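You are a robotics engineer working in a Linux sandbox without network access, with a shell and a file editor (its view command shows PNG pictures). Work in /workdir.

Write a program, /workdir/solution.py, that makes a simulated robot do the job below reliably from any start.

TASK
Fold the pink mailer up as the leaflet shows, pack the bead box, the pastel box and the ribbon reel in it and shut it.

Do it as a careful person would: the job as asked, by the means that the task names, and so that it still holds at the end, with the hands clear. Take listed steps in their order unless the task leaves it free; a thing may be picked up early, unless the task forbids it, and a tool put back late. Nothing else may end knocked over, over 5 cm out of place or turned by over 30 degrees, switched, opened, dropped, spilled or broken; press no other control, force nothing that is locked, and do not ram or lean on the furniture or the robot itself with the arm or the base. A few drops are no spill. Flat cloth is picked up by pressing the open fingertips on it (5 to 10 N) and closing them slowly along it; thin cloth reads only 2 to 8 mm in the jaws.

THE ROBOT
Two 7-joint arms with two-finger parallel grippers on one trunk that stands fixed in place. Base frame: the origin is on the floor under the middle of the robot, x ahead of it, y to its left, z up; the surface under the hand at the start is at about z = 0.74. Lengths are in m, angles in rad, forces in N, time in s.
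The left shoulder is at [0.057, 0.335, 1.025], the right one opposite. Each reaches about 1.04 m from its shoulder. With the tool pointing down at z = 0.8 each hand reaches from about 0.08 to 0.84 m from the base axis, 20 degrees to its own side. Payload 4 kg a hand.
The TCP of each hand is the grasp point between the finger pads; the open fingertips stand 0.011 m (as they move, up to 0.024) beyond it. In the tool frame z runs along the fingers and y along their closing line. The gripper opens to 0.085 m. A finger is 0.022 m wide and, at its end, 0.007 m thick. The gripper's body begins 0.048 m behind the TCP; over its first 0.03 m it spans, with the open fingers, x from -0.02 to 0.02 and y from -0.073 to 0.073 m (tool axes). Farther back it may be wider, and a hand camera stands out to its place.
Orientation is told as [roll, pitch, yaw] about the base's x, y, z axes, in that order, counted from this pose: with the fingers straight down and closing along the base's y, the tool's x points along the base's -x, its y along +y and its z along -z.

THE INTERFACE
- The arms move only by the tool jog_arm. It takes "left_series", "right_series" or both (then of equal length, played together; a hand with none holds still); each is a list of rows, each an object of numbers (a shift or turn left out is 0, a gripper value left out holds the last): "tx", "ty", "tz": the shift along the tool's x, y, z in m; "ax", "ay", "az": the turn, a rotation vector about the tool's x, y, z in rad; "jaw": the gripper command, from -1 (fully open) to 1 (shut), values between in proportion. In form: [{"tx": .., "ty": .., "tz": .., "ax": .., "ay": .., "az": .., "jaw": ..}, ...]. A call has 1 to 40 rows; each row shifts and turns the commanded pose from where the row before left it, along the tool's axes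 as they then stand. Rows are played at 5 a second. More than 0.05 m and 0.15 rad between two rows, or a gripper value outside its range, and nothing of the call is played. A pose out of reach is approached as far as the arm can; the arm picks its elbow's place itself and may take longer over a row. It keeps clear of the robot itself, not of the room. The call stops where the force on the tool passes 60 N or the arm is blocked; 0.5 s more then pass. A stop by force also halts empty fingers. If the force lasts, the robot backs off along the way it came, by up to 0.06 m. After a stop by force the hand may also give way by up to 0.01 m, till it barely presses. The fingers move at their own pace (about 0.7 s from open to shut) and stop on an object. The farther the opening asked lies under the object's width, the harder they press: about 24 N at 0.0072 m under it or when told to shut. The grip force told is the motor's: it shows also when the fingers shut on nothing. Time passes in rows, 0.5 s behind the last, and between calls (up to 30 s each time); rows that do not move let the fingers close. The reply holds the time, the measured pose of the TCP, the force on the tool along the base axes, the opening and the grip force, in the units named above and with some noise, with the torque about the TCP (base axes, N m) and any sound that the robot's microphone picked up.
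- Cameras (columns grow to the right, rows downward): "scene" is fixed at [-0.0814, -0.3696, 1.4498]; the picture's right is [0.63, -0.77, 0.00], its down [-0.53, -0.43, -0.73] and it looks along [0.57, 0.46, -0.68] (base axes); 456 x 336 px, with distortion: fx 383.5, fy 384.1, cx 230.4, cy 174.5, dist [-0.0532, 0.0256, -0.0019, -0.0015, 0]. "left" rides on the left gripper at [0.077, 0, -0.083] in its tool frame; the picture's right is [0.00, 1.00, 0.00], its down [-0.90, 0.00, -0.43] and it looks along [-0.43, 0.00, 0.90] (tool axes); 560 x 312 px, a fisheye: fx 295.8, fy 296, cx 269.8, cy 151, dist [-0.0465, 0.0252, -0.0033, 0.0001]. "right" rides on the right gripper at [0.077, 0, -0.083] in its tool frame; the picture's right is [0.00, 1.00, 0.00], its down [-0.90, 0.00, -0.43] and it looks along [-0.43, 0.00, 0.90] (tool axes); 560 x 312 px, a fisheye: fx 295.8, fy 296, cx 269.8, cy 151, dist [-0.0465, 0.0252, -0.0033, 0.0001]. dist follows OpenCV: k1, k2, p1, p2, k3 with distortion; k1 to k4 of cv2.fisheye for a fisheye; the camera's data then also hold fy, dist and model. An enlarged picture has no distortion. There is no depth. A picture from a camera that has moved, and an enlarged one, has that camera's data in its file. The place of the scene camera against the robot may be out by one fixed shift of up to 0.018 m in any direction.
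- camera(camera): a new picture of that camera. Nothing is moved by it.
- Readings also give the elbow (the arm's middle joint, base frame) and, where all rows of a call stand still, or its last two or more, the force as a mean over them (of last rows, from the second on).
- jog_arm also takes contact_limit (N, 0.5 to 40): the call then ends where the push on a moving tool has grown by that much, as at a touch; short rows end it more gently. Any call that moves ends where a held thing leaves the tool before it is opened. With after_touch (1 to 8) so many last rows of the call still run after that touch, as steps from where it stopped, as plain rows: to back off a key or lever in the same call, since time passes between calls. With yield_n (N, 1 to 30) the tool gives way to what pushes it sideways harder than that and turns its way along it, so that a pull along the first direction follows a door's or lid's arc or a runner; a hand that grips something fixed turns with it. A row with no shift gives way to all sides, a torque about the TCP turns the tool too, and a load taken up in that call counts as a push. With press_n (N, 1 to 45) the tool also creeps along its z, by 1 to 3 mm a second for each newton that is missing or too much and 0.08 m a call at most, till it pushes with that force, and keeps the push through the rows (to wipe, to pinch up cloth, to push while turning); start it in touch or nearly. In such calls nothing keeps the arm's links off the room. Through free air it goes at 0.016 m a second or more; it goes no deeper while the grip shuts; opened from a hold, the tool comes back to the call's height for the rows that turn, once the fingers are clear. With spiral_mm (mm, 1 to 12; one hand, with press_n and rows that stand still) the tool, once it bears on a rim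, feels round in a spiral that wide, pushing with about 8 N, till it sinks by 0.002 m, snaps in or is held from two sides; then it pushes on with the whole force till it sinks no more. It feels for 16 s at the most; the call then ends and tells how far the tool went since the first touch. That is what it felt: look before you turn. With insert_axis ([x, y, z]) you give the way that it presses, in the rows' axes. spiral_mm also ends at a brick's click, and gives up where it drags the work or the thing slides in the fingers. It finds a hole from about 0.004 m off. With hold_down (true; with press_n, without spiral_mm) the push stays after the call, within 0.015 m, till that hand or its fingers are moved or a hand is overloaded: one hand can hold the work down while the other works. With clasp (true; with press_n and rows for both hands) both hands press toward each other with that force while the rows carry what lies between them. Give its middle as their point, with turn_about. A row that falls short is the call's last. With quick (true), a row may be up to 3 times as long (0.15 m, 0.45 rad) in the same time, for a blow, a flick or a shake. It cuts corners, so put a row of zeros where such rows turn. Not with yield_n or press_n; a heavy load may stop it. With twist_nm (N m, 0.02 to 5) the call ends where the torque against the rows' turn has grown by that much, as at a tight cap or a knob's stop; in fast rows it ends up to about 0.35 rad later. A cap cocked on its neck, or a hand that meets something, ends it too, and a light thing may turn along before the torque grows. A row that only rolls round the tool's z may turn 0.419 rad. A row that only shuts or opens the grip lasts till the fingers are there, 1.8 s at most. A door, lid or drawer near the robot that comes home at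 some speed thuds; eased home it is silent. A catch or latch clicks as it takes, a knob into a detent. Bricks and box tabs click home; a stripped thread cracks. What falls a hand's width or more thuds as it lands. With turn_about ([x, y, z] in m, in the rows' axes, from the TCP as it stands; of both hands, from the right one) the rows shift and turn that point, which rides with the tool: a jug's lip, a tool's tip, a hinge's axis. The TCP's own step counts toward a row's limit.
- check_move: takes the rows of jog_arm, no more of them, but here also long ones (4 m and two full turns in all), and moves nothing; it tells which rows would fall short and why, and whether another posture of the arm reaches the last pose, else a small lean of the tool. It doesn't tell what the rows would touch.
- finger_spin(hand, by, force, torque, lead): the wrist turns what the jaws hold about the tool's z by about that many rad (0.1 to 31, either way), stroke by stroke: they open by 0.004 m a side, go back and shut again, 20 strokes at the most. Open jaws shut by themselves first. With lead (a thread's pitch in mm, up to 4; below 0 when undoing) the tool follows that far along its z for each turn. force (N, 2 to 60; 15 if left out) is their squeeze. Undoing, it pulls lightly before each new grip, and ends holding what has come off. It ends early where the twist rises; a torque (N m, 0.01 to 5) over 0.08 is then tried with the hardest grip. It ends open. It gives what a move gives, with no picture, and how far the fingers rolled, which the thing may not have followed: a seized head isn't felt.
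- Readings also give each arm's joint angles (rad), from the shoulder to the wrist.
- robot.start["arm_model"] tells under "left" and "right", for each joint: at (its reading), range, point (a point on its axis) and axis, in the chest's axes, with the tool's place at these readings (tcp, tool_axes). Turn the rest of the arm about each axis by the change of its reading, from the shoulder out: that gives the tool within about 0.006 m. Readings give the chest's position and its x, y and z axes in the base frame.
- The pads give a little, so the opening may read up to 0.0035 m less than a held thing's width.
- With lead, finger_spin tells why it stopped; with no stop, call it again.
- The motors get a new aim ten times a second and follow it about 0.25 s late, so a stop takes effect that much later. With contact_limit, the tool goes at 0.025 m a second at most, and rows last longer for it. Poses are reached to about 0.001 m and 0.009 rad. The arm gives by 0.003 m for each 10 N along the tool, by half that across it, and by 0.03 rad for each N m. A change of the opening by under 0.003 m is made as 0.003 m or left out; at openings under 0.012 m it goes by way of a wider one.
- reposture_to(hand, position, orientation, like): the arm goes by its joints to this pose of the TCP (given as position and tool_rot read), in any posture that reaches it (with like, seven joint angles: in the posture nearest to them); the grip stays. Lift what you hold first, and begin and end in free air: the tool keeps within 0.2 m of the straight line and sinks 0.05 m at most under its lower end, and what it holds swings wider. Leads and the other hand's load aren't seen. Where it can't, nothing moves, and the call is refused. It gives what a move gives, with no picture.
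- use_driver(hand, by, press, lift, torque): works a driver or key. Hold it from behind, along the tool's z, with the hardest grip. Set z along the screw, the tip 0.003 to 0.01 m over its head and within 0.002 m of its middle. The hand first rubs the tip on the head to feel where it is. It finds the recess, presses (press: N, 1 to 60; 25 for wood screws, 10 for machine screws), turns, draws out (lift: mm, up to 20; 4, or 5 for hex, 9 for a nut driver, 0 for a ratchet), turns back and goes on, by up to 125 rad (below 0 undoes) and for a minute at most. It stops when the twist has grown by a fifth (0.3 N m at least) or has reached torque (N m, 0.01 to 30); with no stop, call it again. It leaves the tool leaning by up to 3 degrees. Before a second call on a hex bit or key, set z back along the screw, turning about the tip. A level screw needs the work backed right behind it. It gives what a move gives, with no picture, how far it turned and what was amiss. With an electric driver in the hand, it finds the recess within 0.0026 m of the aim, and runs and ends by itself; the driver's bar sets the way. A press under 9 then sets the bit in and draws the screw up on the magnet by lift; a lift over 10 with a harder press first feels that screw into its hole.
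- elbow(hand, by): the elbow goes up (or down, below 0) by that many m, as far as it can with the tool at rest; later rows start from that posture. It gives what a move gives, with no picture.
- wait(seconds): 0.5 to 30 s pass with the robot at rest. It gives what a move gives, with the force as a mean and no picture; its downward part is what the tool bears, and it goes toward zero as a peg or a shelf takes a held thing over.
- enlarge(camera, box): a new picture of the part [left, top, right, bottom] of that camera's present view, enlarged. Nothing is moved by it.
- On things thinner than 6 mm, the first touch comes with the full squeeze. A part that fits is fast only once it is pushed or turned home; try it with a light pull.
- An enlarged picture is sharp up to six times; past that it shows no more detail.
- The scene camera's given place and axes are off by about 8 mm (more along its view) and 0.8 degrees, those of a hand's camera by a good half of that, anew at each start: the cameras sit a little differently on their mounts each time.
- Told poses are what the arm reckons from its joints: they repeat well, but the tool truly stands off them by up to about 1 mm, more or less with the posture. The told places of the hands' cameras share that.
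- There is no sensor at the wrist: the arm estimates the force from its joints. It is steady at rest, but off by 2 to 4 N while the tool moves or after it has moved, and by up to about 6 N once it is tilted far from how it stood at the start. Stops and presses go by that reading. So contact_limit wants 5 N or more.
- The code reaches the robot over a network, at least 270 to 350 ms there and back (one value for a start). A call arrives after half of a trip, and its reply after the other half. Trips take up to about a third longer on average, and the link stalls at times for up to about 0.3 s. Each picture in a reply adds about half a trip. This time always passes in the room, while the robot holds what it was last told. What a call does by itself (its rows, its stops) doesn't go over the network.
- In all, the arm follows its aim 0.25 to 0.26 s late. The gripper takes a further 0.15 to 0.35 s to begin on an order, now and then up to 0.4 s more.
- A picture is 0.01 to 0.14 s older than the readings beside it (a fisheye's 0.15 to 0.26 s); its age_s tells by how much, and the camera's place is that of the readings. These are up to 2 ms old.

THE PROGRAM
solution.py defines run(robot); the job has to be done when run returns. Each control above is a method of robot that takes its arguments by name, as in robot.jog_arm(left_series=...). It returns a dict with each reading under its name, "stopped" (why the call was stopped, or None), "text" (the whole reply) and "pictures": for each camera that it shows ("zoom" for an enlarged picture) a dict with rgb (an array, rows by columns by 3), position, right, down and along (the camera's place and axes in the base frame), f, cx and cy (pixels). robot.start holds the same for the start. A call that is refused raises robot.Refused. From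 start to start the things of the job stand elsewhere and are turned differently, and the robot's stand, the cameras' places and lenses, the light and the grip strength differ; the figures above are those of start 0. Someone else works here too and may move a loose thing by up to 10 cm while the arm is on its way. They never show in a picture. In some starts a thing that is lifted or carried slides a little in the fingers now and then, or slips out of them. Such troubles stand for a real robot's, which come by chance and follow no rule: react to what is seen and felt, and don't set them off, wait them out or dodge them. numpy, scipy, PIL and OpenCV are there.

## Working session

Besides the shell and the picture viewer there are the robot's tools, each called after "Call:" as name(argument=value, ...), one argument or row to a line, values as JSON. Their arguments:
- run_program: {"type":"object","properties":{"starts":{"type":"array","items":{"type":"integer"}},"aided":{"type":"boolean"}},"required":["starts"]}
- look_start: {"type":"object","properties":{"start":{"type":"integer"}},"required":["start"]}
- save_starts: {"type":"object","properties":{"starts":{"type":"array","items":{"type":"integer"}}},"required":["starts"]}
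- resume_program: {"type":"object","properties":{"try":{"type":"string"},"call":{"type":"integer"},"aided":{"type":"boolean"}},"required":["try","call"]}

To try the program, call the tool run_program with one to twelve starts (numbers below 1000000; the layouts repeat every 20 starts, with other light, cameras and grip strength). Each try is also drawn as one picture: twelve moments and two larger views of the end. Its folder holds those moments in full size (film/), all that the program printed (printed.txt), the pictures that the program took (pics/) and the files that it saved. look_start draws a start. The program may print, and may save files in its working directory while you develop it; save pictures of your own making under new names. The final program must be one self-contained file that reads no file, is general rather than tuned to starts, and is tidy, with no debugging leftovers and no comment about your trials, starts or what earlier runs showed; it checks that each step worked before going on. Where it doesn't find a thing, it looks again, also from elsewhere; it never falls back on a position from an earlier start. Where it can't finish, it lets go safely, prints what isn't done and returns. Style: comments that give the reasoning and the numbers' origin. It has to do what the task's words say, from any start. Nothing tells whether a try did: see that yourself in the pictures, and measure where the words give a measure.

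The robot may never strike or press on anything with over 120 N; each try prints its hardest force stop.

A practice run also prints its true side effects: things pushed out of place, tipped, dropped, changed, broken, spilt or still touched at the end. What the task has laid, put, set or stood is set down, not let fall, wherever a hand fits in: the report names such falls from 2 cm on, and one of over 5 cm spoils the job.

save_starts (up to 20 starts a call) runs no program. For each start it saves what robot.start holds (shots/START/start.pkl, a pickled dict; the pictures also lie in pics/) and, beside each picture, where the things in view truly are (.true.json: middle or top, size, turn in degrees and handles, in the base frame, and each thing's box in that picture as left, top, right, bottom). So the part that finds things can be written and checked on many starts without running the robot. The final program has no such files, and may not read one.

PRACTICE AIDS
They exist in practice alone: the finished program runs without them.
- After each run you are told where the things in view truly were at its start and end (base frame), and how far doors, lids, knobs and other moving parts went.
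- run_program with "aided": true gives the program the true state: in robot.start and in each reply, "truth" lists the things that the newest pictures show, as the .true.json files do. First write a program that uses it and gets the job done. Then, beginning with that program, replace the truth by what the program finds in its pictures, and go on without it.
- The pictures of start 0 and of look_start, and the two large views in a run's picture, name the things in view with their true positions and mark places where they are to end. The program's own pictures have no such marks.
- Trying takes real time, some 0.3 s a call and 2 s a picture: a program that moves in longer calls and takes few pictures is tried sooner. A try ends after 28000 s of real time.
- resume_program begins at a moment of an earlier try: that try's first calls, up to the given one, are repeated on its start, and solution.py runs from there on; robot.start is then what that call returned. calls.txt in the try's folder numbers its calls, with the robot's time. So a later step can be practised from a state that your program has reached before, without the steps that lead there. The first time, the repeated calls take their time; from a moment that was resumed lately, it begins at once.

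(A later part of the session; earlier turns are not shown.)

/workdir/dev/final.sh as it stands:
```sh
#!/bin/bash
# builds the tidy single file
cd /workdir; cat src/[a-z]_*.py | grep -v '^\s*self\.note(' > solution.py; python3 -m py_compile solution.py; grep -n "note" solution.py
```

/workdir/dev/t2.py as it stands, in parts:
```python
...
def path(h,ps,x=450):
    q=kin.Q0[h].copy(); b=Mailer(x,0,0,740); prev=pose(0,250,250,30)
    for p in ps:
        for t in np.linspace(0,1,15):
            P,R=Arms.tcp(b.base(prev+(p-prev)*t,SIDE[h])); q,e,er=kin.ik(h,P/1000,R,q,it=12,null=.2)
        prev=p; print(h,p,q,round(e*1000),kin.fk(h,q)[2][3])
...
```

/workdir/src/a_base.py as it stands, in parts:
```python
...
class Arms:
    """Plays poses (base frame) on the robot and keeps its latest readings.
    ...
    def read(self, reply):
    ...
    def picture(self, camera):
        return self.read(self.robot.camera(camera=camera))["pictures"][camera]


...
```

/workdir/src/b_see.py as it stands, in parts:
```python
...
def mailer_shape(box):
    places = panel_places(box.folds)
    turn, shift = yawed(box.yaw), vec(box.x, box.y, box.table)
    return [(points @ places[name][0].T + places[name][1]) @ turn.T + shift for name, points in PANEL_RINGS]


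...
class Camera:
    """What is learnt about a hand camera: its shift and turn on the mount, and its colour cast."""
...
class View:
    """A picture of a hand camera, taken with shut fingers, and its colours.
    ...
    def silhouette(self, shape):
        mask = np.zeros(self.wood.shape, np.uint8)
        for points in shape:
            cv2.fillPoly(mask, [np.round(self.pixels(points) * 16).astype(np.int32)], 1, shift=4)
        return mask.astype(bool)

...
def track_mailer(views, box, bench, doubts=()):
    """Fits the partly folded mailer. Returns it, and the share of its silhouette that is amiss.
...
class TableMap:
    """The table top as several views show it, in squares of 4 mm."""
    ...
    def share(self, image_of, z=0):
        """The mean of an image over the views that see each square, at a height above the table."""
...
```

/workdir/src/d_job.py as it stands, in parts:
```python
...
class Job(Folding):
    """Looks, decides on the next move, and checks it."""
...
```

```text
truly, at the start (base frame, m): pink mailer middle [0.406, 0.041, 0.741], turned -82.0 degrees; bead box middle [0.427, -0.313, 0.749], turned 42.0 degrees; pink mailer inside top [0.41, 0.041, 0.743], turned -82.0 degrees; pastel box middle [0.556, 0.334, 0.748], turned -3.0 degrees; ribbon reel middle [0.589, -0.267, 0.749], turned 51.0 degrees; pink mailer left back ear middle [0.479, 0.168, 0.741], turned to 0.0 degrees (shut 90.0, open 0.0); pink mailer left lid wing middle [0.57, 0.169, 0.741], turned to 0.0 degrees (shut 90.0, open 0.0); pink mailer left wall top middle [0.385, 0.199, 0.741], turned to 0.0 degrees (shut 90.0, open 0.0); pink mailer left inner wall middle [0.38, 0.233, 0.741], turned to 0.0 degrees (shut 90.0, open 0.0); pink mailer left outer wall middle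 [0.389, 0.165, 0.741], turned to -0.0 degrees (shut 90.0, open 0.0); pink mailer right inner wall middle [0.431, -0.152, 0.741], turned to 0.0 degrees (shut 90.0, open 0.0); pink mailer right wall top middle [0.427, -0.118, 0.741], turned to 0.0 degrees (shut 90.0, open 0.0); pink mailer right outer wall middle [0.422, -0.083, 0.741], turned to -0.0 degrees (shut 90.0, open 0.0); pink mailer back wall middle [0.495, 0.053, 0.741], turned to -0.0 degrees (shut 90.0, open 0.0); pink mailer lid middle [0.584, 0.064, 0.741], turned to -0.0 degrees (shut 90.0, open 0.0); pink mailer right front ear middle [0.332, -0.086, 0.741], turned to -0.0 degrees (shut 90.0, open 0.0)
truly, at the end (base frame, m): pink mailer right wall top middle [0.454, -0.086, 0.805], turned to 87.9 degrees (shut 90.0, open 0.0); pink mailer left wall top middle [0.458, 0.095, 0.804], turned to 91.6 degrees (shut 90.0, open 0.0); pink mailer right outer wall middle [0.454, -0.089, 0.773], turned to 89.6 degrees (shut 90.0, open 0.0); pink mailer left outer wall middle [0.458, 0.098, 0.773], turned to 89.6 degrees (shut 90.0, open 0.0); pink mailer left front ear middle [0.425, 0.095, 0.772], turned to 89.5 degrees (shut 90.0, open 0.0); pink mailer right inner wall middle [0.454, -0.082, 0.774], turned to 91.4 degrees (shut 90.0, open 0.0); pink mailer right lid wing middle [0.455, -0.075, 0.779], turned to 95.2 degrees (shut 90.0, open 0.0); pink mailer left inner wall middle [0.458, 0.091, 0.773], turned to 87.8 degrees (shut 90.0, open 0.0); pink mailer lid middle [0.457, 0.004, 0.802], turned to 91.1 degrees (shut 90.0, open 0.0); pink mailer front wall middle [0.397, 0.006, 0.773], turned to 89.2 degrees (shut 90.0, open 0.0); pink mailer tuck flap middle [0.4, 0.006, 0.772], turned to 88.5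 degrees (shut 90.0, open 0.0); pink mailer back wall middle [0.515, 0.003, 0.773], turned to 91.2 degrees (shut 90.0, open 0.0); owl wing middle [0.538, -0.515, 0.745], turned -76.0 degrees; owl beak middle [0.646, -0.531, 0.745], turned -55.0 degrees; mailer leaflet middle [0.824, -0.04, 0.873], turned -93.0 degrees
truly, parts that move: pink mailer left back ear turns from 90 (shut) to 0 (open) degrees: 0 at the start, -41 to 157.4 on the way, 89.5 at the end; pink mailer left lid wing turns from 90 (shut) to 0 (open) degrees: 0 at the start, 0 to 161.5 on the way, 95.2 at the end; pink mailer left wall top turns from 90 (shut) to 0 (open) degrees: 0 at the start, 0 to 98.4 on the way, 91.6 at the end; pink mailer left inner wall turns from 90 (shut) to 0 (open) degrees: 0 at the start, 0 to 109.7 on the way, 87.8 at the end; pink mailer left outer wall turns from 90 (shut) to 0 (open) degrees: -0 at the start, -0 to 90.4 on the way, 89.6 at the end; pink mailer right inner wall turns from 90 (shut) to 0 (open) degrees: 0 at the start, 0 to 109.1 on the way, 91.4 at the end; pink mailer right wall top turns from 90 (shut) to 0 (open) degrees: 0 at the start, 0 to 99.1 on the way, 87.9 at the end; pink mailer right outer wall turns from 90 (shut) to 0 (open) degrees: -0 at the start, -0.1 to 90.4 on the way, 89.6 at the end
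Trouble with packing the bead box: the mailer does not stay in its place.
The mailer is folded, packed and shut.

start 129: the program ran to its end; ended at 885 s after 397 calls; force stops 0; side effects: none; picture: runs/039_start129/film.png
truly, at the start (base frame, m): pink mailer middle [0.453, 0.08, 0.741], turned 27.0 degrees; bead box middle [0.272, -0.222, 0.749], turned 44.0 degrees; pink mailer inside top [0.451, 0.083, 0.743], turned 27.0 degrees; pastel box middle [0.59, 0.286, 0.748], turned 124.0 degrees; ribbon reel middle [0.504, -0.208, 0.749], turned -17.0 degrees; pink mailer right back ear middle [0.515, 0.212, 0.741], turned to 0.0 degrees (shut 90.0, open 0.0); pink mailer right outer wall middle [0.564, 0.137, 0.741], turned to -0.0 degrees (shut 90.0, open 0.0); pink mailer right wall top middle [0.595, 0.152, 0.741], turned to 0.0 degrees (shut 90.0, open 0.0); pink mailer back wall middle [0.411, 0.16, 0.741], turned to -0.0 degrees (shut 90.0, open 0.0); pink mailer right inner wall middle [0.625, 0.168, 0.741], turned to 0.0 degrees (shut 90.0, open 0.0); pink mailer right lid wing middle [0.464, 0.288, 0.741], turned to 0.0 degrees (shut 90.0, open 0.0); pink mailer right front ear middle [0.597, 0.053, 0.741], turned to -0.0 degrees (shut 90.0, open 0.0); pink mailer lid middle [0.371, 0.239, 0.741], turned to -0.0 degrees (shut 90.0, open 0.0); pink mailer front wall middle [0.494, -0.001, 0.741], turned to 0.0 degrees (shut 90.0, open 0.0); pink mailer left back ear middle [0.309, 0.106, 0.741], turned to 0.0 degrees (shut 90.0, open 0.0); pink mailer tuck flap middle [0.332, 0.315, 0.741], turned to -0.0 degrees (shut 90.0, open 0.0)
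truly, at the end (base frame, m): pink mailer right wall top middle [0.458, -0.085, 0.805], turned to 85.6 degrees (shut 90.0, open 0.0); pink mailer left wall top middle [0.46, 0.095, 0.804], turned to 92.8 degrees (shut 90.0, open 0.0); pink mailer right outer wall middle [0.458, -0.088, 0.773], turned to 89.6 degrees (shut 90.0, open 0.0); pink mailer left outer wall middle [0.46, 0.099, 0.773], turned to 89.6 degrees (shut 90.0, open 0.0); pink mailer left front ear middle [0.427, 0.096, 0.772], turned to 89.5 degrees (shut 90.0, open 0.0); pink mailer right inner wall middle [0.458, -0.081, 0.774], turned to 93.7 degrees (shut 90.0, open 0.0); pink mailer right lid wing middle [0.459, -0.073, 0.779], turned to 99.1 degrees (shut 90.0, open 0.0); pink mailer left inner wall middle [0.46, 0.092, 0.773], turned to 86.5 degrees (shut 90.0, open 0.0); pink mailer lid middle [0.46, 0.005, 0.802], turned to 90.9 degrees (shut 90.0, open 0.0); pink mailer tuck flap middle [0.403, 0.006, 0.772], turned to 88.7 degrees (shut 90.0, open 0.0); pink mailer front wall middle [0.4, 0.006, 0.773], turned to 89.3 degrees (shut 90.0, open 0.0); pink mailer back wall middle [0.518, 0.005, 0.773], turned to 91.1 degrees (shut 90.0, open 0.0); owl wing middle [0.488, -0.515, 0.745], turned -76.0 degrees; mailer leaflet middle [0.775, 0.017, 0.873], turned -88.0 degrees; owl belly middle [0.448, -0.615, 0.745], turned -114.0 degrees
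truly, parts that move: pink mailer right back ear turns from 90 (shut) to 0 (open) degrees: 0 at the start, -33.8 to 157.5 on the way, 89.5 at the end; pink mailer right outer wall turns from 90 (shut) to 0 (open) degrees: -0 at the start, -0.1 to 90.4 on the way, 89.6 at the end; pink mailer right wall top turns from 90 (shut) to 0 (open) degrees: 0 at the start, 0 to 98.7 on the way, 85.6 at the end; pink mailer back wall turns from 90 (shut) to 0 (open) degrees: -0 at the start, -0 to 149.7 on the way, 91.1 at the end; pink mailer right inner wall turns from 90 (shut) to 0 (open) degrees: 0 at the start, 0 to 109.9 on the way, 93.7 at the end; pink mailer right lid wing turns from 90 (shut) to 0 (open) degrees: 0 at the start, 0 to 165.9 on the way, 99.1 at the end; pink mailer right front ear turns from 90 (shut) to 0 (open) degrees: -0 at the start, -6.2 to 166.4 on the way, 89.5 at the end; pink mailer lid turns from 90 (shut) to 0 (open) degrees: -0 at the start, -3.6 to 90.9 on the way, 90.9 at the end
The mailer is folded, packed and shut.

start 121: the program ran to its end; ended at 1328 s after 652 calls; force stops 0; side effects: none; picture: runs/039_start121/film.png
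truly, at the start (base frame, m): pink mailer middle [0.341, 0.018, 0.741], turned -92.0 degrees; bead box middle [0.488, -0.244, 0.749], turned -156.0 degrees; pink mailer inside top [0.345, 0.018, 0.743], turned -92.0 degrees; pastel box middle [0.445, 0.274, 0.748], turned -97.0 degrees; ribbon reel middle [0.58, -0.181, 0.749], turned 131.0 degrees; pink mailer left lid wing middle [0.524, 0.118, 0.741], turned to 0.0 degrees (shut 90.0, open 0.0); pink mailer left back ear middle [0.434, 0.132, 0.741], turned to 0.0 degrees (shut 90.0, open 0.0); owl wing middle [0.538, -0.465, 0.745], turned -76.0 degrees; pink mailer left inner wall middle [0.347, 0.212, 0.741], turned to 0.0 degrees (shut 90.0, open 0.0); pink mailer left wall top middle [0.346, 0.178, 0.741], turned to 0.0 degrees (shut 90.0, open 0.0); owl beak middle [0.646, -0.481, 0.745], turned -55.0 degrees; pink mailer left outer wall middle [0.345, 0.143, 0.741], turned to -0.0 degrees (shut 90.0, open 0.0); pink mailer right lid wing middle [0.519, -0.092, 0.741], turned to 0.0 degrees (shut 90.0, open 0.0); pink mailer lid middle [0.521, 0.013, 0.741], turned to -0.0 degrees (shut 90.0, open 0.0); pink mailer back wall middle [0.432, 0.015, 0.741], turned to -0.0 degrees (shut 90.0, open 0.0); pink mailer right back ear middle [0.427, -0.101, 0.741], turned to 0.0 degrees (shut 90.0, open 0.0)
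truly, at the end (base frame, m): pink mailer middle [0.341, 0.018, 0.741], turned -92.0 degrees; bead box middle [0.488, -0.244, 0.749], turned -156.0 degrees; pink mailer inside top [0.345, 0.018, 0.743], turned -92.0 degrees; pastel box middle [0.445, 0.274, 0.748], turned -97.0 degrees; ribbon reel middle [0.58, -0.181, 0.749], turned 131.0 degrees; pink mailer right inner wall middle [0.336, -0.176, 0.741], turned to 0.0 degrees (shut 90.0, open 0.0); pink mailer left inner wall middle [0.347, 0.212, 0.741], turned to 0.0 degrees (shut 90.0, open 0.0); pink mailer right wall top middle [0.337, -0.142, 0.741], turned to 0.0 degrees (shut 90.0, open 0.0); pink mailer left wall top middle [0.346, 0.178, 0.741], turned to 0.0 degrees (shut 90.0, open 0.0); pink mailer right outer wall middle [0.338, -0.107, 0.741], turned to -0.0 degrees (shut 90.0, open 0.0); pink mailer left outer wall middle [0.345, 0.143, 0.741], turned to -0.0 degrees (shut 90.0, open 0.0); pink mailer left front ear middle [0.255, 0.137, 0.741], turned to -0.0 degrees (shut 90.0, open 0.0); pink mailer right front ear middle [0.249, -0.096, 0.741], turned to -0.0 degrees (shut 90.0, open 0.0); pink mailer right back ear middle [0.427, -0.101, 0.741], turned to 0.0 degrees (shut 90.0, open 0.0); pink mailer left back ear middle [0.434, 0.132, 0.741], turned to 0.0 degrees (shut 90.0, open 0.0); pink mailer front wall middle [0.251, 0.02, 0.741], turned to -0.0 degrees (shut 90.0, open 0.0)
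truly, parts that move: pink mailer left lid wing turns from 90 (shut) to 0 (open) degrees: 0 at the start, 0 to 0 on the way, 0 at the end; pink mailer left back ear turns from 90 (shut) to 0 (open) degrees: 0 at the start, 0 to 0 on the way, 0 at the end; pink mailer left inner wall turns from 90 (shut) to 0 (open) degrees: 0 at the start, 0 to 0 on the way, 0 at the end; pink mailer left wall top turns from 90 (shut) to 0 (open) degrees: 0 at the start, 0 to 0 on the way, 0 at the end; pink mailer left outer wall turns from 90 (shut) to 0 (open) degrees: -0 at the start, -0 to -0 on the way, -0 at the end; pink mailer right lid wing turns from 90 (shut) to 0 (open) degrees: 0 at the start, 0 to 0 on the way, 0 at the end; pink mailer lid turns from 90 (shut) to 0 (open) degrees: -0 at the start, -0 to -0 on the way, -0 at the end; pink mailer back wall turns from 90 (shut) to 0 (open) degrees: -0 at the start, -0 to -0 on the way, -0 at the end
Trouble with the front wall: the mailer is not as it was left.
Trouble with the front wall: the mailer is not as it was left.
Trouble with the front wall: the mailer is not as it was left.
Trouble with the front wall: the mailer is not as it was left.
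Trouble with the front wall: the mailer is not as it was left.
Trouble with the front wall: the mailer is not as it was left.
Trouble with the front wall: the mailer is not as it was left.
Trouble with the front wall: the mailer is not as it was left.
Trouble with the front wall: the mailer is not as it was left.
Trouble with the front wall: the mailer is not as it was left.
Trouble with the front wall: the mailer is not as it was left.
Trouble with the front wall: the mailer is not as it was left.
Trouble with the front wall: the mailer is not as it was left.
Trouble with the front wall: the mailer is not as it was left.
Trouble with the front wall: the mailer is not as it was left.
Trouble with the front wall: the mailer is not as it was left.
Giving up: there is no getting on with the front wall.
Not done: the front wall, the back wall, the left ears, the right ears, the right side wall, the left side wall, packing the bead box, packing the ribbon reel, packing the pastel box, the tuck flap and left wing, the right wing, the lid.

start 126: the program ran to its end; ended at 850 s after 380 calls; force stops 0; side effects: none; picture: runs/039_start126/film.png
truly, at the start (base frame, m): pink mailer middle [0.312, -0.087, 0.741], turned -97.0 degrees; bead box middle [0.577, -0.339, 0.749], turned -51.0 degrees; pink mailer inside top [0.316, -0.087, 0.743], turned -97.0 degrees; pastel box middle [0.614, 0.185, 0.748], turned 133.0 degrees; ribbon reel middle [0.435, -0.324, 0.749], turned -86.0 degrees; pink mailer left back ear middle [0.415, 0.017, 0.741], turned to 0.0 degrees (shut 90.0, open 0.0); pink mailer left lid wing middle [0.504, -0.005, 0.741], turned to 0.0 degrees (shut 90.0, open 0.0); pink mailer left outer wall middle [0.328, 0.037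, 0.741], turned to -0.0 degrees (shut 90.0, open 0.0); pink mailer left wall top middle [0.332, 0.072, 0.741], turned to 0.0 degrees (shut 90.0, open 0.0); pink mailer back wall middle [0.402, -0.098, 0.741], turned to -0.0 degrees (shut 90.0, open 0.0); pink mailer lid middle [0.49, -0.109, 0.741], turned to -0.0 degrees (shut 90.0, open 0.0); pink mailer left inner wall middle [0.337, 0.106, 0.741], turned to 0.0 degrees (shut 90.0, open 0.0); pink mailer tuck flap middle [0.574, -0.12, 0.741], turned to -0.0 degrees (shut 90.0, open 0.0); pink mailer left front ear middle [0.238, 0.04, 0.741], turned to -0.0 degrees (shut 90.0, open 0.0); owl wing middle [0.488, -0.615, 0.745], turned -76.0 degrees; pink mailer right lid wing middle [0.477, -0.214, 0.741], turned to 0.0 degrees (shut 90.0, open 0.0)
truly, at the end (base frame, m): pink mailer right wall top middle [0.453, -0.091, 0.805], turned to 85.5 degrees (shut 90.0, open 0.0); pink mailer left wall top middle [0.458, 0.089, 0.805], turned to 88.5 degrees (shut 90.0, open 0.0); pink mailer right outer wall middle [0.453, -0.094, 0.773], turned to 89.6 degrees (shut 90.0, open 0.0); pink mailer left outer wall middle [0.458, 0.093, 0.773], turned to 89.6 degrees (shut 90.0, open 0.0); pink mailer left front ear middle [0.425, 0.09, 0.772], turned to 89.5 degrees (shut 90.0, open 0.0); pink mailer right inner wall middle [0.453, -0.087, 0.774], turned to 93.8 degrees (shut 90.0, open 0.0); pink mailer right lid wing middle [0.454, -0.08, 0.779], turned to 96.2 degrees (shut 90.0, open 0.0); pink mailer left inner wall middle [0.458, 0.086, 0.774], turned to 90.8 degrees (shut 90.0, open 0.0); pink mailer lid middle [0.456, -0.001, 0.802], turned to 91.2 degrees (shut 90.0, open 0.0); pink mailer front wall middle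 [0.396, 0.001, 0.773], turned to 89.2 degrees (shut 90.0, open 0.0); pink mailer tuck flap middle [0.399, 0.001, 0.772], turned to 88.4 degrees (shut 90.0, open 0.0); pink mailer back wall middle [0.514, -0.002, 0.773], turned to 91.1 degrees (shut 90.0, open 0.0); mailer leaflet middle [0.776, -0.094, 0.873], turned -88.0 degrees; teal t-shirt middle [0.434, 0.561, 0.763], its own corners (two of the hem, then the upper outer ends) [[0.353, 0.519, 0.742], [0.436, 0.481, 0.755], [0.51, 0.491, 0.751], [0.373, 0.65, 0.741]], the middle of its top edge [0.545, 0.558, 0.754], 24% lying open
truly, parts that move: pink mailer left back ear turns from 90 (shut) to 0 (open) degrees: 0 at the start, -41 to 157.1 on the way, 89.5 at the end; pink mailer left lid wing turns from 90 (shut) to 0 (open) degrees: 0 at the start, 0 to 161 on the way, 94.9 at the end; pink mailer left outer wall turns from 90 (shut) to 0 (open) degrees: -0 at the start, -0 to 90.4 on the way, 89.6 at the end; pink mailer left wall top turns from 90 (shut) to 0 (open) degrees: 0 at the start, 0 to 99.8 on the way, 88.5 at the end; pink mailer back wall turns from 90 (shut) to 0 (open) degrees: -0 at the start, -0 to 151.5 on the way, 91.1 at the end; pink mailer lid turns from 90 (shut) to 0 (open) degrees: -0 at the start, -3.7 to 91.2 on the way, 91.2 at the end; pink mailer left inner wall turns from 90 (shut) to 0 (open) degrees: 0 at the start, 0 to 110 on the way, 90.8 at the end; pink mailer tuck flap turns from 90 (shut) to 0 (open) degrees: -0 at the start, -0.9 to 108.3 on the way, 88.4 at the end
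Trouble with packing the pastel box: the left hand has lost its hold.
The mailer is folded, packed and shut.
```

```bash
cd /workdir
ls runs/039_start121 runs/039_start121/pics | head -40; cat runs/039_start121/pics/$(ls runs/039_start121/pics | grep json | sed -n 4p) | head -40; python3 - <<'E'
import glob,cv2,numpy as np
fs=sorted(glob.glob('/workdir/runs/039_start121/pics/*.png')); fs=[f for f in fs if 'scene' not in f][2:11]
print(fs)
ims=[cv2.imread(f) for f in fs]
cv2.imwrite('/workdir/dev/a.png',np.vstack([np.hstack(ims[i:i+3]) for i in (0,3,6)]))
E
```

```text
runs/039_start121:
calls.txt
film
film.png
pics
printed.txt
solution.py

runs/039_start121/pics:
000_left.json
000_left.png
000_right.json
000_right.png
000_scene.json
000_scene.png
005_left.json
005_left.png
006_right.json
006_right.png
008_left.json
008_left.png
009_right.json
009_right.png
012_left.json
012_left.png
013_right.json
013_right.png
017_right.json
017_right.png
021_left.json
021_left.png
022_right.json
022_right.png
025_left.json
025_left.png
026_right.json
026_right.png
028_left.json
028_left.png
029_right.json
{"position": [0.3692, 0.1298, 1.2073], "right": [-0.0021, 1.0, -0.0033], "down": [0.9984, 0.0024, 0.0575], "along": [0.0575, -0.0033, -0.9984], "f": 295.8, "cx": 269.8, "cy": 151.0, "fy": 296.0, "dist": [-0.0465, 0.0252, -0.0033, 0.0001], "model": "fisheye", "age_s": 0.213}['/workdir/runs/039_start121/pics/005_left.png', '/workdir/runs/039_start121/pics/006_right.png', '/workdir/runs/039_start121/pics/008_left.png', '/workdir/runs/039_start121/pics/009_right.png', '/workdir/runs/039_start121/pics/012_left.png', '/workdir/runs/039_start121/pics/013_right.png', '/workdir/runs/039_start121/pics/017_right.png', '/workdir/runs/039_start121/pics/021_left.png', '/workdir/runs/039_start121/pics/022_right.png']
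```

View /workdir/dev/a.png

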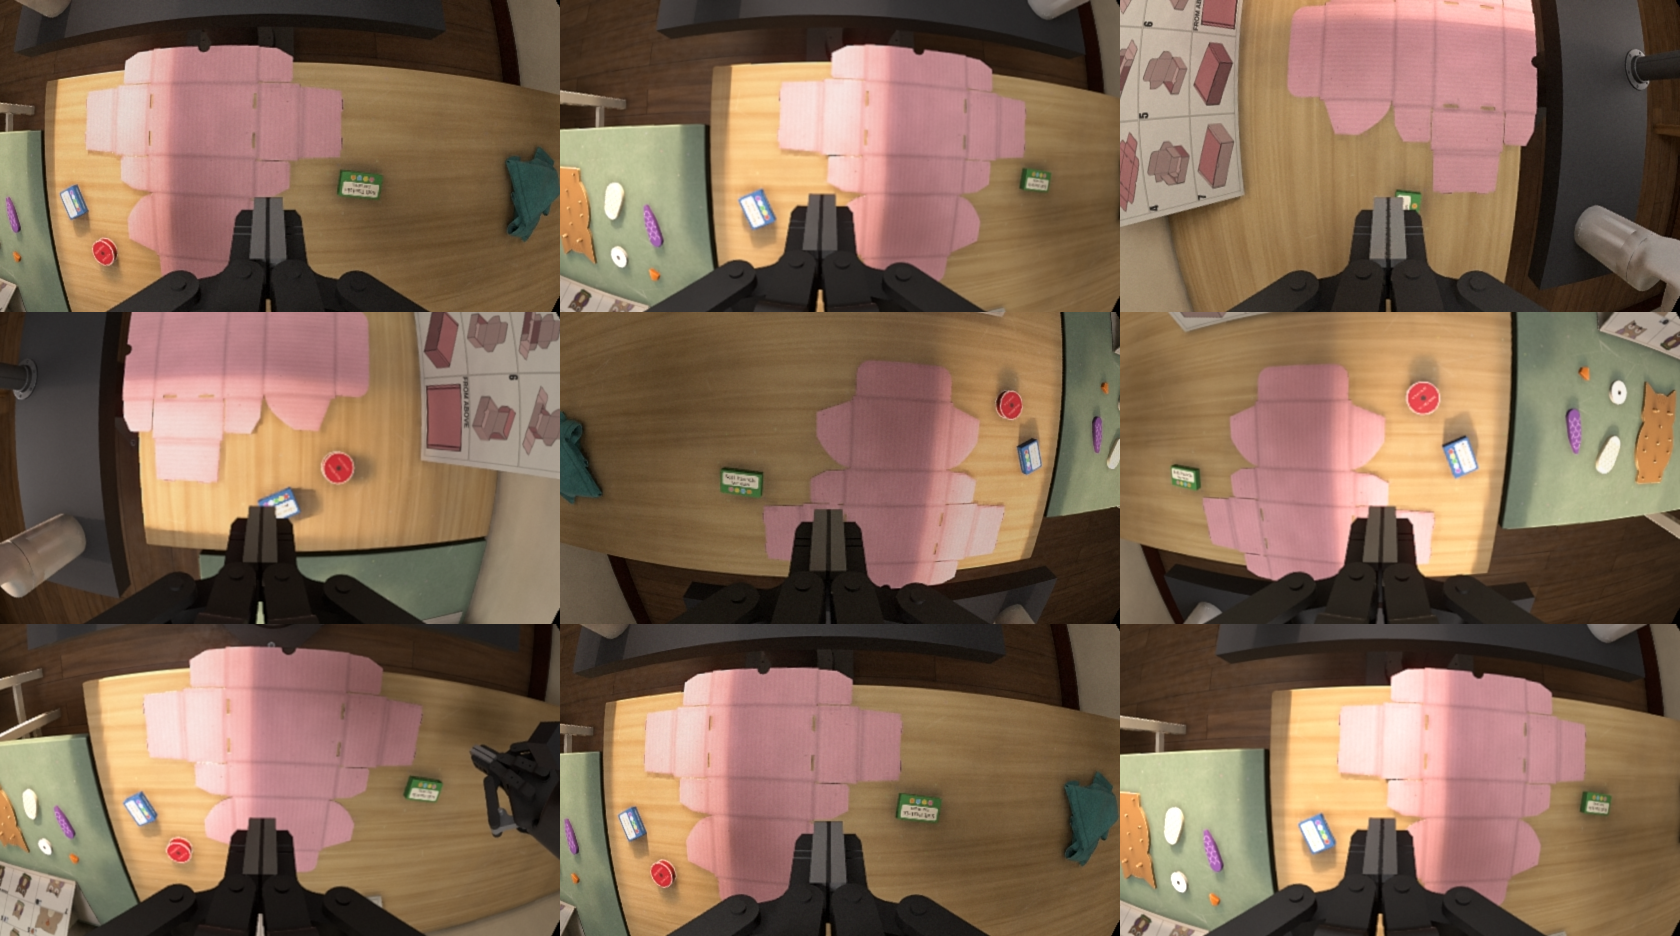

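```bash
cd /workdir && cat > dev/off.py <<'E'
# offline access to the pictures of a run
import sys,glob,json,os,types,numpy as np,cv2
from PIL import Image
src=''.join(open(f).read() for f in sorted(glob.glob('/workdir/src/[a-y]_*.py')))
S=types.ModuleType('S'); exec(compile(src,'src','exec'),S.__dict__)
np.set_printoptions(precision=2,suppress=True,linewidth=170)
def pics(run):
    out=[]
    for f in sorted(glob.glob(f'/workdir/runs/{run}/pics/*_left.png')+glob.glob(f'/workdir/runs/{run}/pics/*_right.png'),key=lambda f:int(os.path.basename(f).split('_')[0])):
        n,h=os.path.basename(f)[:-4].split('_')
        if int(n)>0: out.append((int(n),h,f))
    return out
def load(f):
    p=json.load(open(f[:-4]+'.json')); p['rgb']=np.array(Image.open(f).convert('RGB')); return p
def survey(run):
    P=[(h,load(f)) for n,h,f in pics(run)[:6]]
    j=S.Job.__new__(S.Job); R=types.SimpleNamespace(Refused=KeyError,start={})
    S.Arms.read0=S.Arms.read
    class A:
        robot=R; holding={}
        def __init__(s,r): pass
        def straighten(s,*a): pass
    A0=S.Arms; S.Arms=A; j.__init__(R); S.Arms=A0
    j.notes=[]; j.note=lambda t,**k:j.notes.append(t); j.overview=lambda h:P
    j.survey(); return j
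def masks(v,shape=None):
    im=np.asarray(v.picture['rgb'])[...,::-1].copy(); m=im//4
    m[v.wood]=(0,160,200)
    for n,c in (('pink',(200,120,255)),('red',(0,0,255)),('green',(0,200,0)),('blue',(255,80,0))): m[v.colour[n]]=c
    if shape is not None:
        for c in cv2.findContours(v.silhouette(shape).astype(np.uint8),cv2.RETR_LIST,cv2.CHAIN_APPROX_NONE)[0]: cv2.polylines(m,[c],True,(255,255,255),1)
    return np.hstack([im,m])
E
cat > dev/t15.py <<'E'
from off import *
run=sys.argv[1]; j=survey(run); print(j.notes,vars(j.box),vars(j.bench),{h:vars(c) for h,c in j.cameras.items()})
ims=[]
for n,h,f in pics(run):
    if str(n) in sys.argv[2:]:
        v=S.View(load(f),j.cameras[h]); seen,mis=S.track_mailer([v],j.box,j.bench); print(n,h,mis,seen.x,seen.y,seen.yaw); ims.append(masks(v,S.mailer_shape(seen)))
cv2.imwrite('/workdir/dev/a.png',np.vstack(ims))
E
cd dev && python3 t15.py 039_start121 5 13 17
```

```text
['survey share 0.91 fitting 1528 table 739.8'] {'x': np.float64(342.374788447028), 'y': np.float64(17.59335258195166), 'yaw': np.float64(-1.4336568139019903), 'table': np.float64(739.7912215053316), 'folds': {}} {'yaw': np.float64(-5.5), 'near': np.float64(214.0), 'right': np.float64(-282.0), 'foot': np.float64(718.0), 'leaflet': np.float64(156.0)} {'left': {'mount': array([ 0.96, -5.62,  6.58, -0.24,  0.05, -0.07]), 'cast': -0.024738022796809672}, 'right': {'mount': array([ 0.99, -5.67, -0.24, -0.16,  0.24, -0.44]), 'cast': -0.02219160061329603}}
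5 left 0.04759141033081834 341.9840711430072 18.927917256817537 -1.4744284262545122
13 right 0.00318945354029343 342.97118066526565 16.415977955170522 -1.2470800368080217
17 right 0.11188750862663906 342.73842471280227 17.156203519101595 -1.4140666343029498
```

View /workdir/dev/a.png

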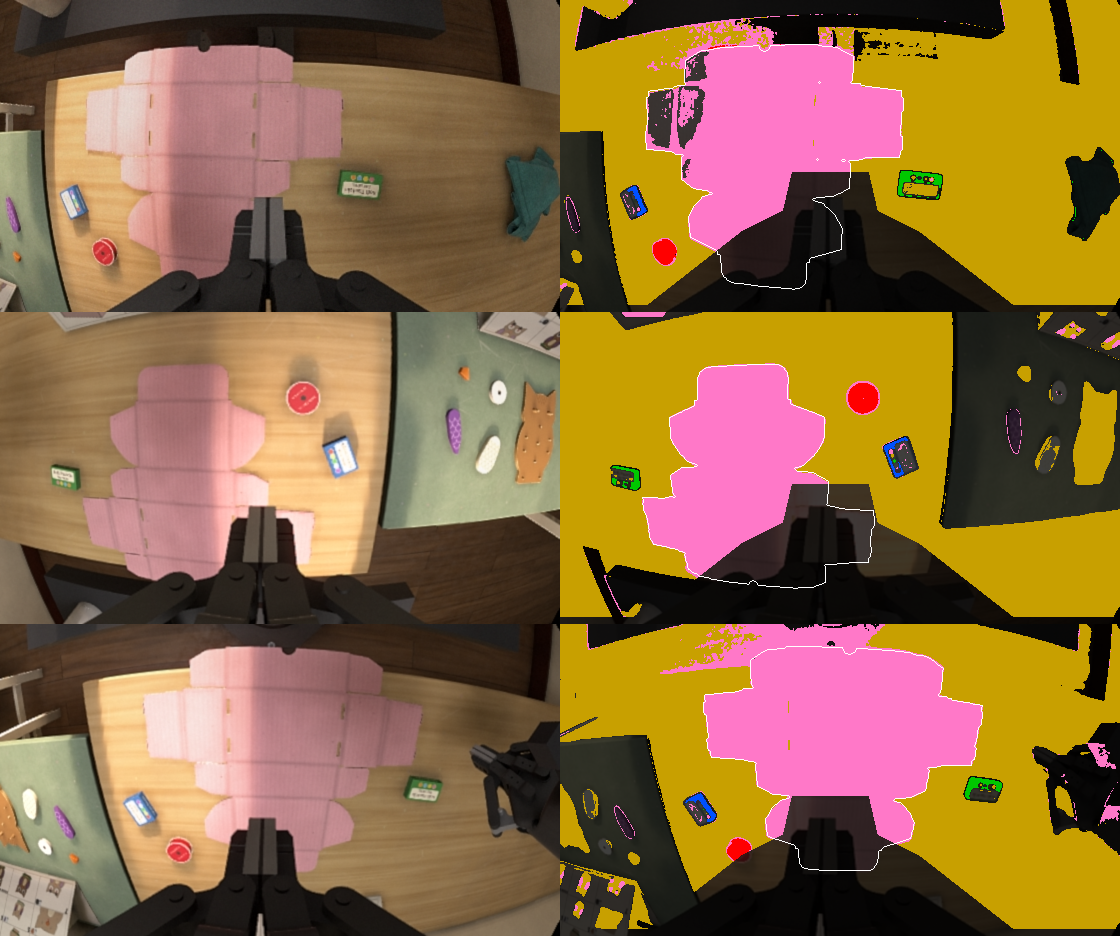

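```bash
cd /workdir/dev && cat > t16.py <<'E'
from off import *
import pickle
B=json.load(open('/workdir/dev/bench.json'))
runs=[os.path.basename(r) for p in sys.argv[1:] for r in sorted(glob.glob('/workdir/runs/'+p))]
os.makedirs('/tmp/sv',exist_ok=True)
for run in runs:
    if len(pics(run))<6: continue
    j=survey(run); b=j.bench; L=int(run.split('start')[1])%20
    pickle.dump((vars(j.box),{h:vars(c) for h,c in j.cameras.items()},vars(b)),open(f'/tmp/sv/{run}.pkl','wb'))
    print(run,j.notes[0][7:],'bench',b.yaw,np.array([b.near,b.right,b.foot,b.leaflet])-B[str(L)],'goods',[g.place is not None for g in j.goods],'cast',np.array([c.cast for c in j.cameras.values()]),flush=True)
E
export OMP_NUM_THREADS=1; time (python3 t16.py '036*' '037_start10*' > /tmp/o1 & python3 t16.py '037_start11*' '039*' > /tmp/o2; wait); cat /tmp/o1 /tmp/o2
```

```text
036_start0 share 0.95 fitting 1938 table 739.8 bench 0.0 [-2. 52.  9. 50.] goods [True, True, True] cast [0.02 0.03]
036_start10 share 0.97 fitting 1925 table 740.4 bench 0.0 [ -2.   0. -23.  86.] goods [True, True, True] cast [-0.01  0.01]
036_start12 share 0.90 fitting 1995 table 739.4 bench 0.0 [ -7.  -2.  -8. -12.] goods [True, True, True] cast [-0.   -0.02]
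036_start14 share 0.94 fitting 2049 table 739.9 bench 0.0 [ 4.  4.  3. -2.] goods [True, True, True] cast [-0.11 -0.03]
036_start18 share 0.95 fitting 1834 table 740.1 bench 0.0 [-32.  35. -33.  13.] goods [True, True, True] cast [-0.02 -0.03]
036_start3 share 0.95 fitting 1994 table 739.8 bench 0.0 [  0.   0.  -1. -30.] goods [True, True, True] cast [-0.06 -0.05]
036_start4 share 0.97 fitting 1815 table 739.9 bench 0.0 [ 0.  0. 11.  2.] goods [True, True, True] cast [-0.03 -0.03]
036_start7 share 0.95 fitting 1782 table 740.5 bench 0.0 [11.  7. 26.  9.] goods [True, True, True] cast [-0.02 -0.02]
037_start101 share 0.95 fitting 1728 table 740.3 bench -1.5 [-17.  17.  14.   3.] goods [True, True, True] cast [-0.05 -0.03]
037_start102 share 0.95 fitting 1986 table 740.4 bench 0.0 [-4. 18.  7. 20.] goods [True, True, True] cast [-0.03 -0.05]
037_start105 share 0.94 fitting 2029 table 739.9 bench 0.0 [-10.  13.  -7.  27.] goods [True, True, True] cast [-0.02 -0.04]
037_start106 share 0.97 fitting 1801 table 739.7 bench 0.0 [  3.  17.  10. -13.] goods [True, True, True] cast [-0.04 -0.06]
037_start108 share 0.95 fitting 1768 table 741.2 bench 0.0 [  0.   4.   3. -94.] goods [True, True, True] cast [-0.02 -0.04]
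037_start109 share 0.94 fitting 1993 table 739.1 bench 0.0 [ 0. -4. -1. -2.] goods [True, True, True] cast [ 0.01 -0.02]
037_start111 share 0.96 fitting 1974 table 739.9 bench 0.0 [ -6. -22.  -7. -80.] goods [True, True, True] cast [-0.01 -0.01]
037_start113 share 0.91 fitting 1916 table 740.2 bench 0.0 [-30.  45. -19.  47.] goods [True, True, True] cast [-0.05 -0.09]
037_start115 share 0.96 fitting 1812 table 740.3 bench 0.0 [ 0.  0. -1.  6.] goods [True, True, True] cast [0.   0.01]
037_start116 share 0.94 fitting 1925 table 740.6 bench 0.0 [ -4. -15.   3. -29.] goods [True, True, True] cast [ 0. -0.]
037_start117 share 0.97 fitting 1939 table 739.8 bench 0.0 [ -4.  -7.  -1. -77.] goods [True, True, True] cast [-0.02 -0.03]
037_start119 share 0.79 fitting 1784 table 740.2 bench 0.0 [ 7. -3.  6. -9.] goods [True, True, True] cast [-0.04 -0.07]
039_start120 share 0.97 fitting 1917 table 741.0 bench 0.0 [-2. 52.  9. 54.] goods [True, True, True] cast [-0.01 -0.02]
039_start121 share 0.91 fitting 1528 table 739.8 bench -5.5 [-21.  53.  -2.  91.] goods [True, True, True] cast [-0.02 -0.02]
039_start123 share 0.92 fitting 1958 table 739.6 bench 0.0 [  0.   0.  -1. -26.] goods [True, True, True] cast [-0.08 -0.07]
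039_start124 share 0.96 fitting 1792 table 739.7 bench 0.5 [ 0. -4. 11. -2.] goods [True, True, True] cast [-0.03 -0.04]
039_start126 share 0.94 fitting 1790 table 740.0 bench -1.0 [-1. 25.  2. 23.] goods [True, True, True] cast [ 0.02 -0.01]
039_start127 share 0.92 fitting 1767 table 740.0 bench 0.0 [11.  7. 26.  5.] goods [True, True, True] cast [-0.04 -0.01]
039_start129 share 0.92 fitting 1988 table 740.0 bench 0.0 [ 0.  0. -1. -2.] goods [True, True, True] cast [-0.01  0.01]
039_start130 share 0.91 fitting 1928 table 739.0 bench 0.0 [ -2.   0. -23.  82.] goods [True, True, True] cast [-0.04 -0.06]
039_start131 share 0.92 fitting 1983 table 739.3 bench 0.0 [ -6. -22.  -7. -80.] goods [True, True, True] cast [0.03 0.03]
039_start132 share 0.91 fitting 1991 table 739.8 bench 0.0 [ -7.  -2.  -4. -12.] goods [True, True, True] cast [0.05 0.02]
039_start134 share 0.92 fitting 1918 table 739.6 bench 0.0 [ 0.  0.  3. 10.] goods [True, True, True] cast [-0.04 -0.05]
039_start138 share 0.95 fitting 1843 table 740.2 bench 0.0 [-32.  35. -33.  13.] goods [True, True, True] cast [-0.02 -0.05]
real	0m35.013s
user	1m0.621s
sys	0m0.818s
```

```bash
cd /workdir/dev && cat > t17.py <<'E'
from off import *
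ims=[]
for run in sys.argv[1:]:
    j=survey(run); c=j.chart
    wood=c.share(lambda v: v.wood & (v.bright > 0.45 * np.percentile(v.bright[v.wood], 80)))
    lb=c.share(lambda v: np.log(v.bright/np.percentile(v.bright[v.wood], 60)))
    rgb=np.dstack([c.share(lambda v: v.picture['rgb'][...,k]) for k in (2,1,0)])
    g=lambda a:np.dstack([np.clip(a,0,1)*255]*3)
    ims.append(np.hstack([rgb,g(wood),g(lb/2+.7)]).astype(np.uint8))
cv2.imwrite('/workdir/dev/a.png',cv2.resize(np.vstack(ims),None,fx=1.4,fy=1.4))
E
python3 t17.py 039_start121 039_start126 037_start119
```

```text
(no output)
```

View /workdir/dev/a.png

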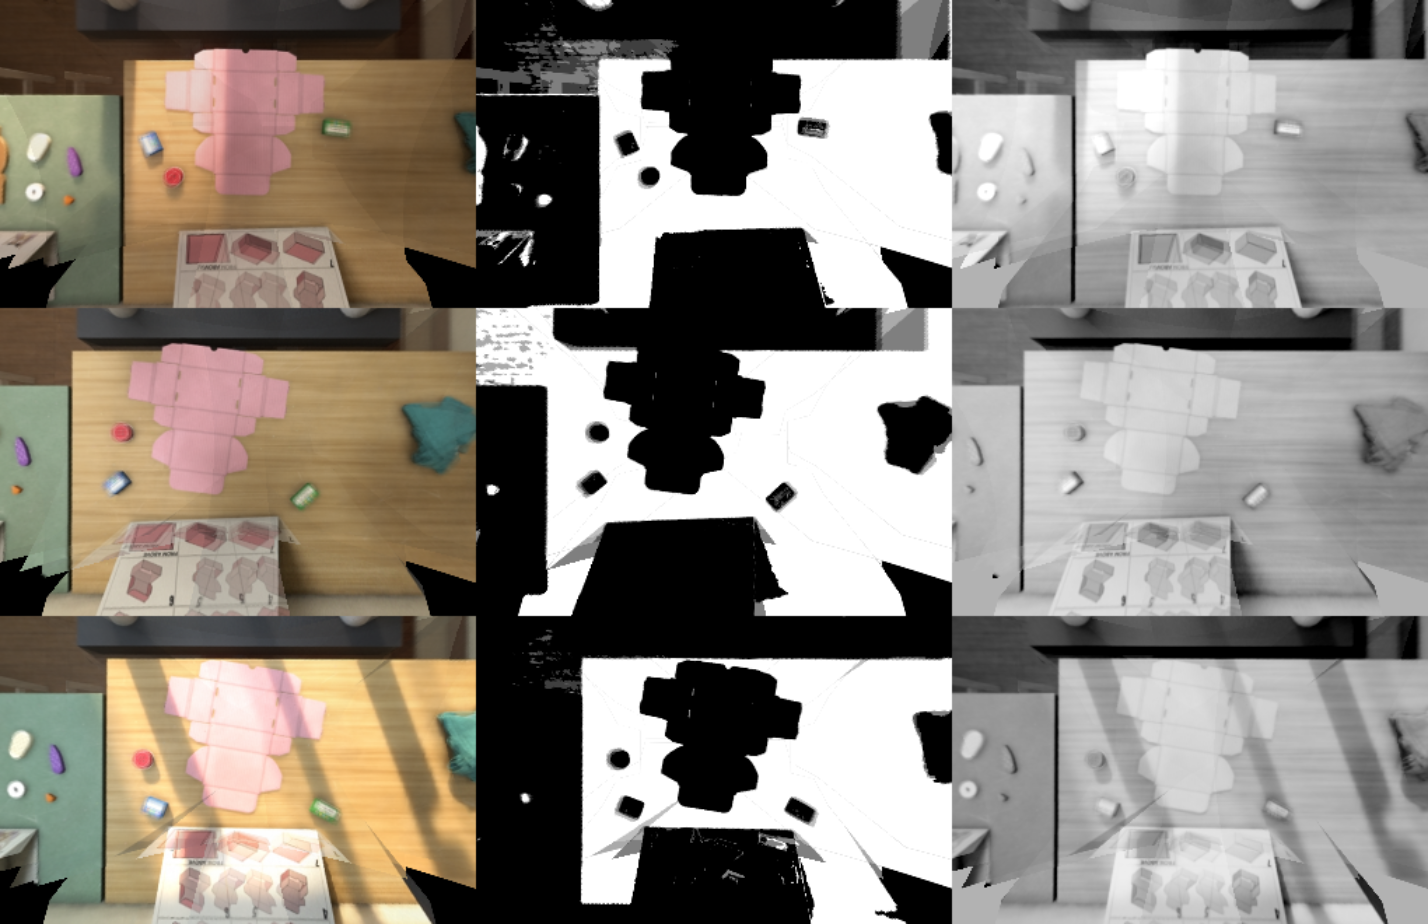

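```bash
cd /workdir/dev && cat > t18.py <<'E'
from off import *
import pickle
near={0:198,1:248,2:248,3:198,4:298,5:248,6:198,7:346,8:298,9:198,10:198,11:248,12:298,13:248,14:248,15:198,16:248,17:248,18:298,19:198}
for f in sorted(glob.glob('/tmp/sv/*.pkl')):
    run=os.path.basename(f)[:-4]; box,cams,b=pickle.load(open(f,'rb')); L=int(run.split('start')[1])%20; n=near[L]
    V=[]
    for k,h,p in pics(run)[:6]:
        c=S.Camera(); vars(c).update(cams[h]); V.append(S.View(load(p),c))
    c=S.TableMap(V,box['table']); X,Y=c.points[...,0],c.points[...,1]
    u,v=[c.share(lambda w:w.ratios[k]) for k in (0,1)]; br=c.share(lambda w:w.bright/np.percentile(w.bright[w.wood],80)); wood=c.share(lambda w:w.wood)>.9
    hue=np.degrees(np.arctan2(v,u))
    T=wood&(X>n+10)&(X<n+300)&(Y>b['right']+15)&(Y<450); F=wood&(X<n-10)&(X>110)&(Y<450)
    q=lambda a,m:np.percentile(a[m],(3,50,97)) if m.any() else 0
    print(run[4:],'table hue',q(hue,T).round(),'br',q(br,T),'| floor hue',np.round(q(hue,F)),'br',q(br,F),F.sum())
E
python3 t18.py
```

```text
start0 table hue [-63. -60. -58.] br [0.74 0.96 1.08] | floor hue [-50. -48. -44.] br [0.45 0.47 0.49] 1071
start10 table hue [-71. -69. -66.] br [0.78 0.96 1.1 ] | floor hue [-57. -55. -51.] br [0.43 0.45 0.49] 1063
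start12 table hue [-70. -64. -60.] br [0.74 0.92 1.22] | floor hue [-55. -50. -44.] br [0.23 0.56 0.64] 7130
start14 table hue [-63. -60. -57.] br [0.72 0.92 1.22] | floor hue [-51. -48. -42.] br [0.26 0.54 0.57] 2522
start18 table hue [-66. -63. -61.] br [0.71 0.96 1.08] | floor hue [-53. -50. -45.] br [0.26 0.39 0.47] 5729
start3 table hue [-66. -64. -61.] br [0.6  0.93 1.06] | floor hue [-58. -54. -49.] br [0.19 0.39 0.41] 1150
start4 table hue [-65. -63. -60.] br [0.69 0.97 1.13] | floor hue [-53. -49. -44.] br [0.32 0.51 0.57] 5158
start7 table hue [-68. -66. -63.] br [0.72 0.96 1.18] | floor hue [-54. -51. -47.] br [0.32 0.53 0.61] 7773
start101 table hue [-66. -64. -61.] br [0.72 0.96 1.1 ] | floor hue [-54. -52. -48.] br [0.38 0.42 0.58] 2934
start102 table hue [-67. -65. -62.] br [0.72 0.96 1.1 ] | floor hue [-53. -49. -45.] br [0.3  0.47 0.52] 2712
start105 table hue [-65. -63. -60.] br [0.69 0.92 1.15] | floor hue [-54. -52. -48.] br [0.25 0.42 0.48] 3022
start106 table hue [-66. -64. -58.] br [0.73 0.88 1.28] | floor hue [-51. -49. -46.] br [0.39 0.49 0.55] 1059
start108 table hue [-66. -63. -62.] br [0.66 0.92 1.16] | floor hue [-53. -49. -45.] br [0.31 0.54 0.6 ] 4812
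start109 table hue [-65. -63. -60.] br [0.77 0.97 1.07] | floor hue [-51. -49. -47.] br [0.45 0.48 0.51] 1071
start111 table hue [-67. -65. -61.] br [0.7  0.98 1.11] | floor hue [-55. -49. -45.] br [0.2  0.51 0.56] 3239
start113 table hue [-65. -63. -60.] br [0.68 0.97 1.1 ] | floor hue [-53. -51. -47.] br [0.24 0.41 0.45] 3049
start115 table hue [-66. -65. -61.] br [0.78 0.94 1.11] | floor hue [-54. -52. -49.] br [0.43 0.45 0.48] 1078
start116 table hue [-68. -66. -64.] br [0.71 0.94 1.13] | floor hue [-55. -53. -49.] br [0.26 0.39 0.47] 2694
start117 table hue [-77. -67. -63.] br [0.72 0.96 1.09] | floor hue [-54. -52. -47.] br [0.26 0.41 0.49] 3200
start119 table hue [-73. -65. -59.] br [0.67 0.98 1.08] | floor hue [-50. -48. -44.] br [0.36 0.38 0.41] 970
start120 table hue [-63. -60. -58.] br [0.75 0.96 1.06] | floor hue [-50. -46. -43.] br [0.21 0.5  0.56] 1285
start121 table hue [-63. -59. -54.] br [0.65 0.89 1.45] | floor hue [-50. -48. -42.] br [0.27 0.37 0.43] 2618
start123 table hue [-65. -64. -61.] br [0.78 0.95 1.11] | floor hue [-52. -50. -48.] br [0.45 0.47 0.51] 1060
start124 table hue [-65. -63. -60.] br [0.68 0.97 1.15] | floor hue [-52. -49. -45.] br [0.29 0.46 0.53] 5478
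start126 table hue [-66. -64. -61.] br [0.77 0.93 1.17] | floor hue [-51. -49. -47.] br [0.49 0.52 0.55] 1082
start127 table hue [-65. -63. -60.] br [0.72 0.97 1.21] | floor hue [-54. -51. -46.] br [0.31 0.42 0.54] 7628
start129 table hue [-65. -62. -60.] br [0.78 0.97 1.07] | floor hue [-52. -49. -47.] br [0.44 0.49 0.52] 1050
start130 table hue [-67. -66. -63.] br [0.76 0.95 1.11] | floor hue [-53. -51. -48.] br [0.46 0.51 0.56] 1042
start131 table hue [-63. -61. -58.] br [0.71 0.97 1.11] | floor hue [-53. -50. -46.] br [0.3  0.46 0.63] 2971
start132 table hue [-65. -63. -60.] br [0.71 0.92 1.26] | floor hue [-52. -47. -44.] br [0.28 0.56 0.63] 4798
start134 table hue [-74. -60. -57.] br [0.67 0.98 1.21] | floor hue [-51. -48. -42.] br [0.21 0.41 0.48] 4133
start138 table hue [-65. -63. -60.] br [0.73 0.97 1.1 ] | floor hue [-52. -49. -45.] br [0.32 0.47 0.54] 5266
```

```bash
cd /workdir/dev && awk '{print $1,$4}' ../runs/039_start131/calls.txt | sed -n 150,260p | tr '\n' ';' | sed 's/jog_arm/j/g; s/camera/C/g'; python3 - <<'E'
from off import *
P=[(n,h) for n,h,f in pics('039_start131')]; print(P[14:70])
E
```

```text
150 j;151 j;152 j;153 j;154 j;155 j;156 j;157 j;158 j;159 j;160 j;161 j;162 j;163 C;164 j;165 j;166 C;167 j;168 j;169 j;170 j;171 j;172 j;173 C;174 j;175 C;176 j;177 C;178 j;179 C;180 j;181 j;182 C;183 j;184 C;185 j;186 j;187 j;188 j;189 j;190 C;191 j;192 j;193 C;194 j;195 C;196 j;197 C;198 j;199 C;200 j;201 j;202 C;203 j;204 C;205 j;206 j;207 j;208 j;209 j;210 C;211 j;212 j;213 C;214 j;215 C;216 j;217 C;218 j;219 j;220 C;221 j;222 C;223 j;224 j;225 j;226 j;227 j;228 C;229 j;230 j;231 C;232 j;233 C;234 j;235 C;236 j;237 C;238 j;239 C;240 j;241 j;242 C;243 j;244 C;245 j;246 j;247 j;248 j;249 j;250 C;251 j;252 j;253 j;254 j;255 C;256 j;257 j;258 C;259 j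;260 j;[(134, 'left'), (136, 'left'), (170, 'left'), (172, 'right'), (202, 'right'), (205, 'right'), (213, 'left'), (215, 'left'), (217, 'left'), (219, 'left'), (222, 'left'), (224, 'left'), (231, 'left'), (234, 'left'), (236, 'left'), (238, 'left'), (240, 'left'), (243, 'left'), (246, 'left'), (252, 'left'), (255, 'left'), (257, 'left'), (259, 'left'), (263, 'left'), (265, 'left'), (271, 'left'), (275, 'left'), (277, 'left'), (279, 'left'), (281, 'left'), (283, 'left'), (286, 'left'), (288, 'left'), (295, 'left'), (300, 'right'), (303, 'right'), (311, 'left'), (313, 'left'), (315, 'left'), (317, 'left'), (319, 'left'), (321, 'left'), (323, 'left'), (325, 'left'), (327, 'left'), (329, 'left'), (331, 'left'), (337, 'right'), (340, 'right'), (347, 'left'), (349, 'left'), (351, 'left'), (353, 'left'), (355, 'left'), (358, 'left'), (360, 'left')]
```

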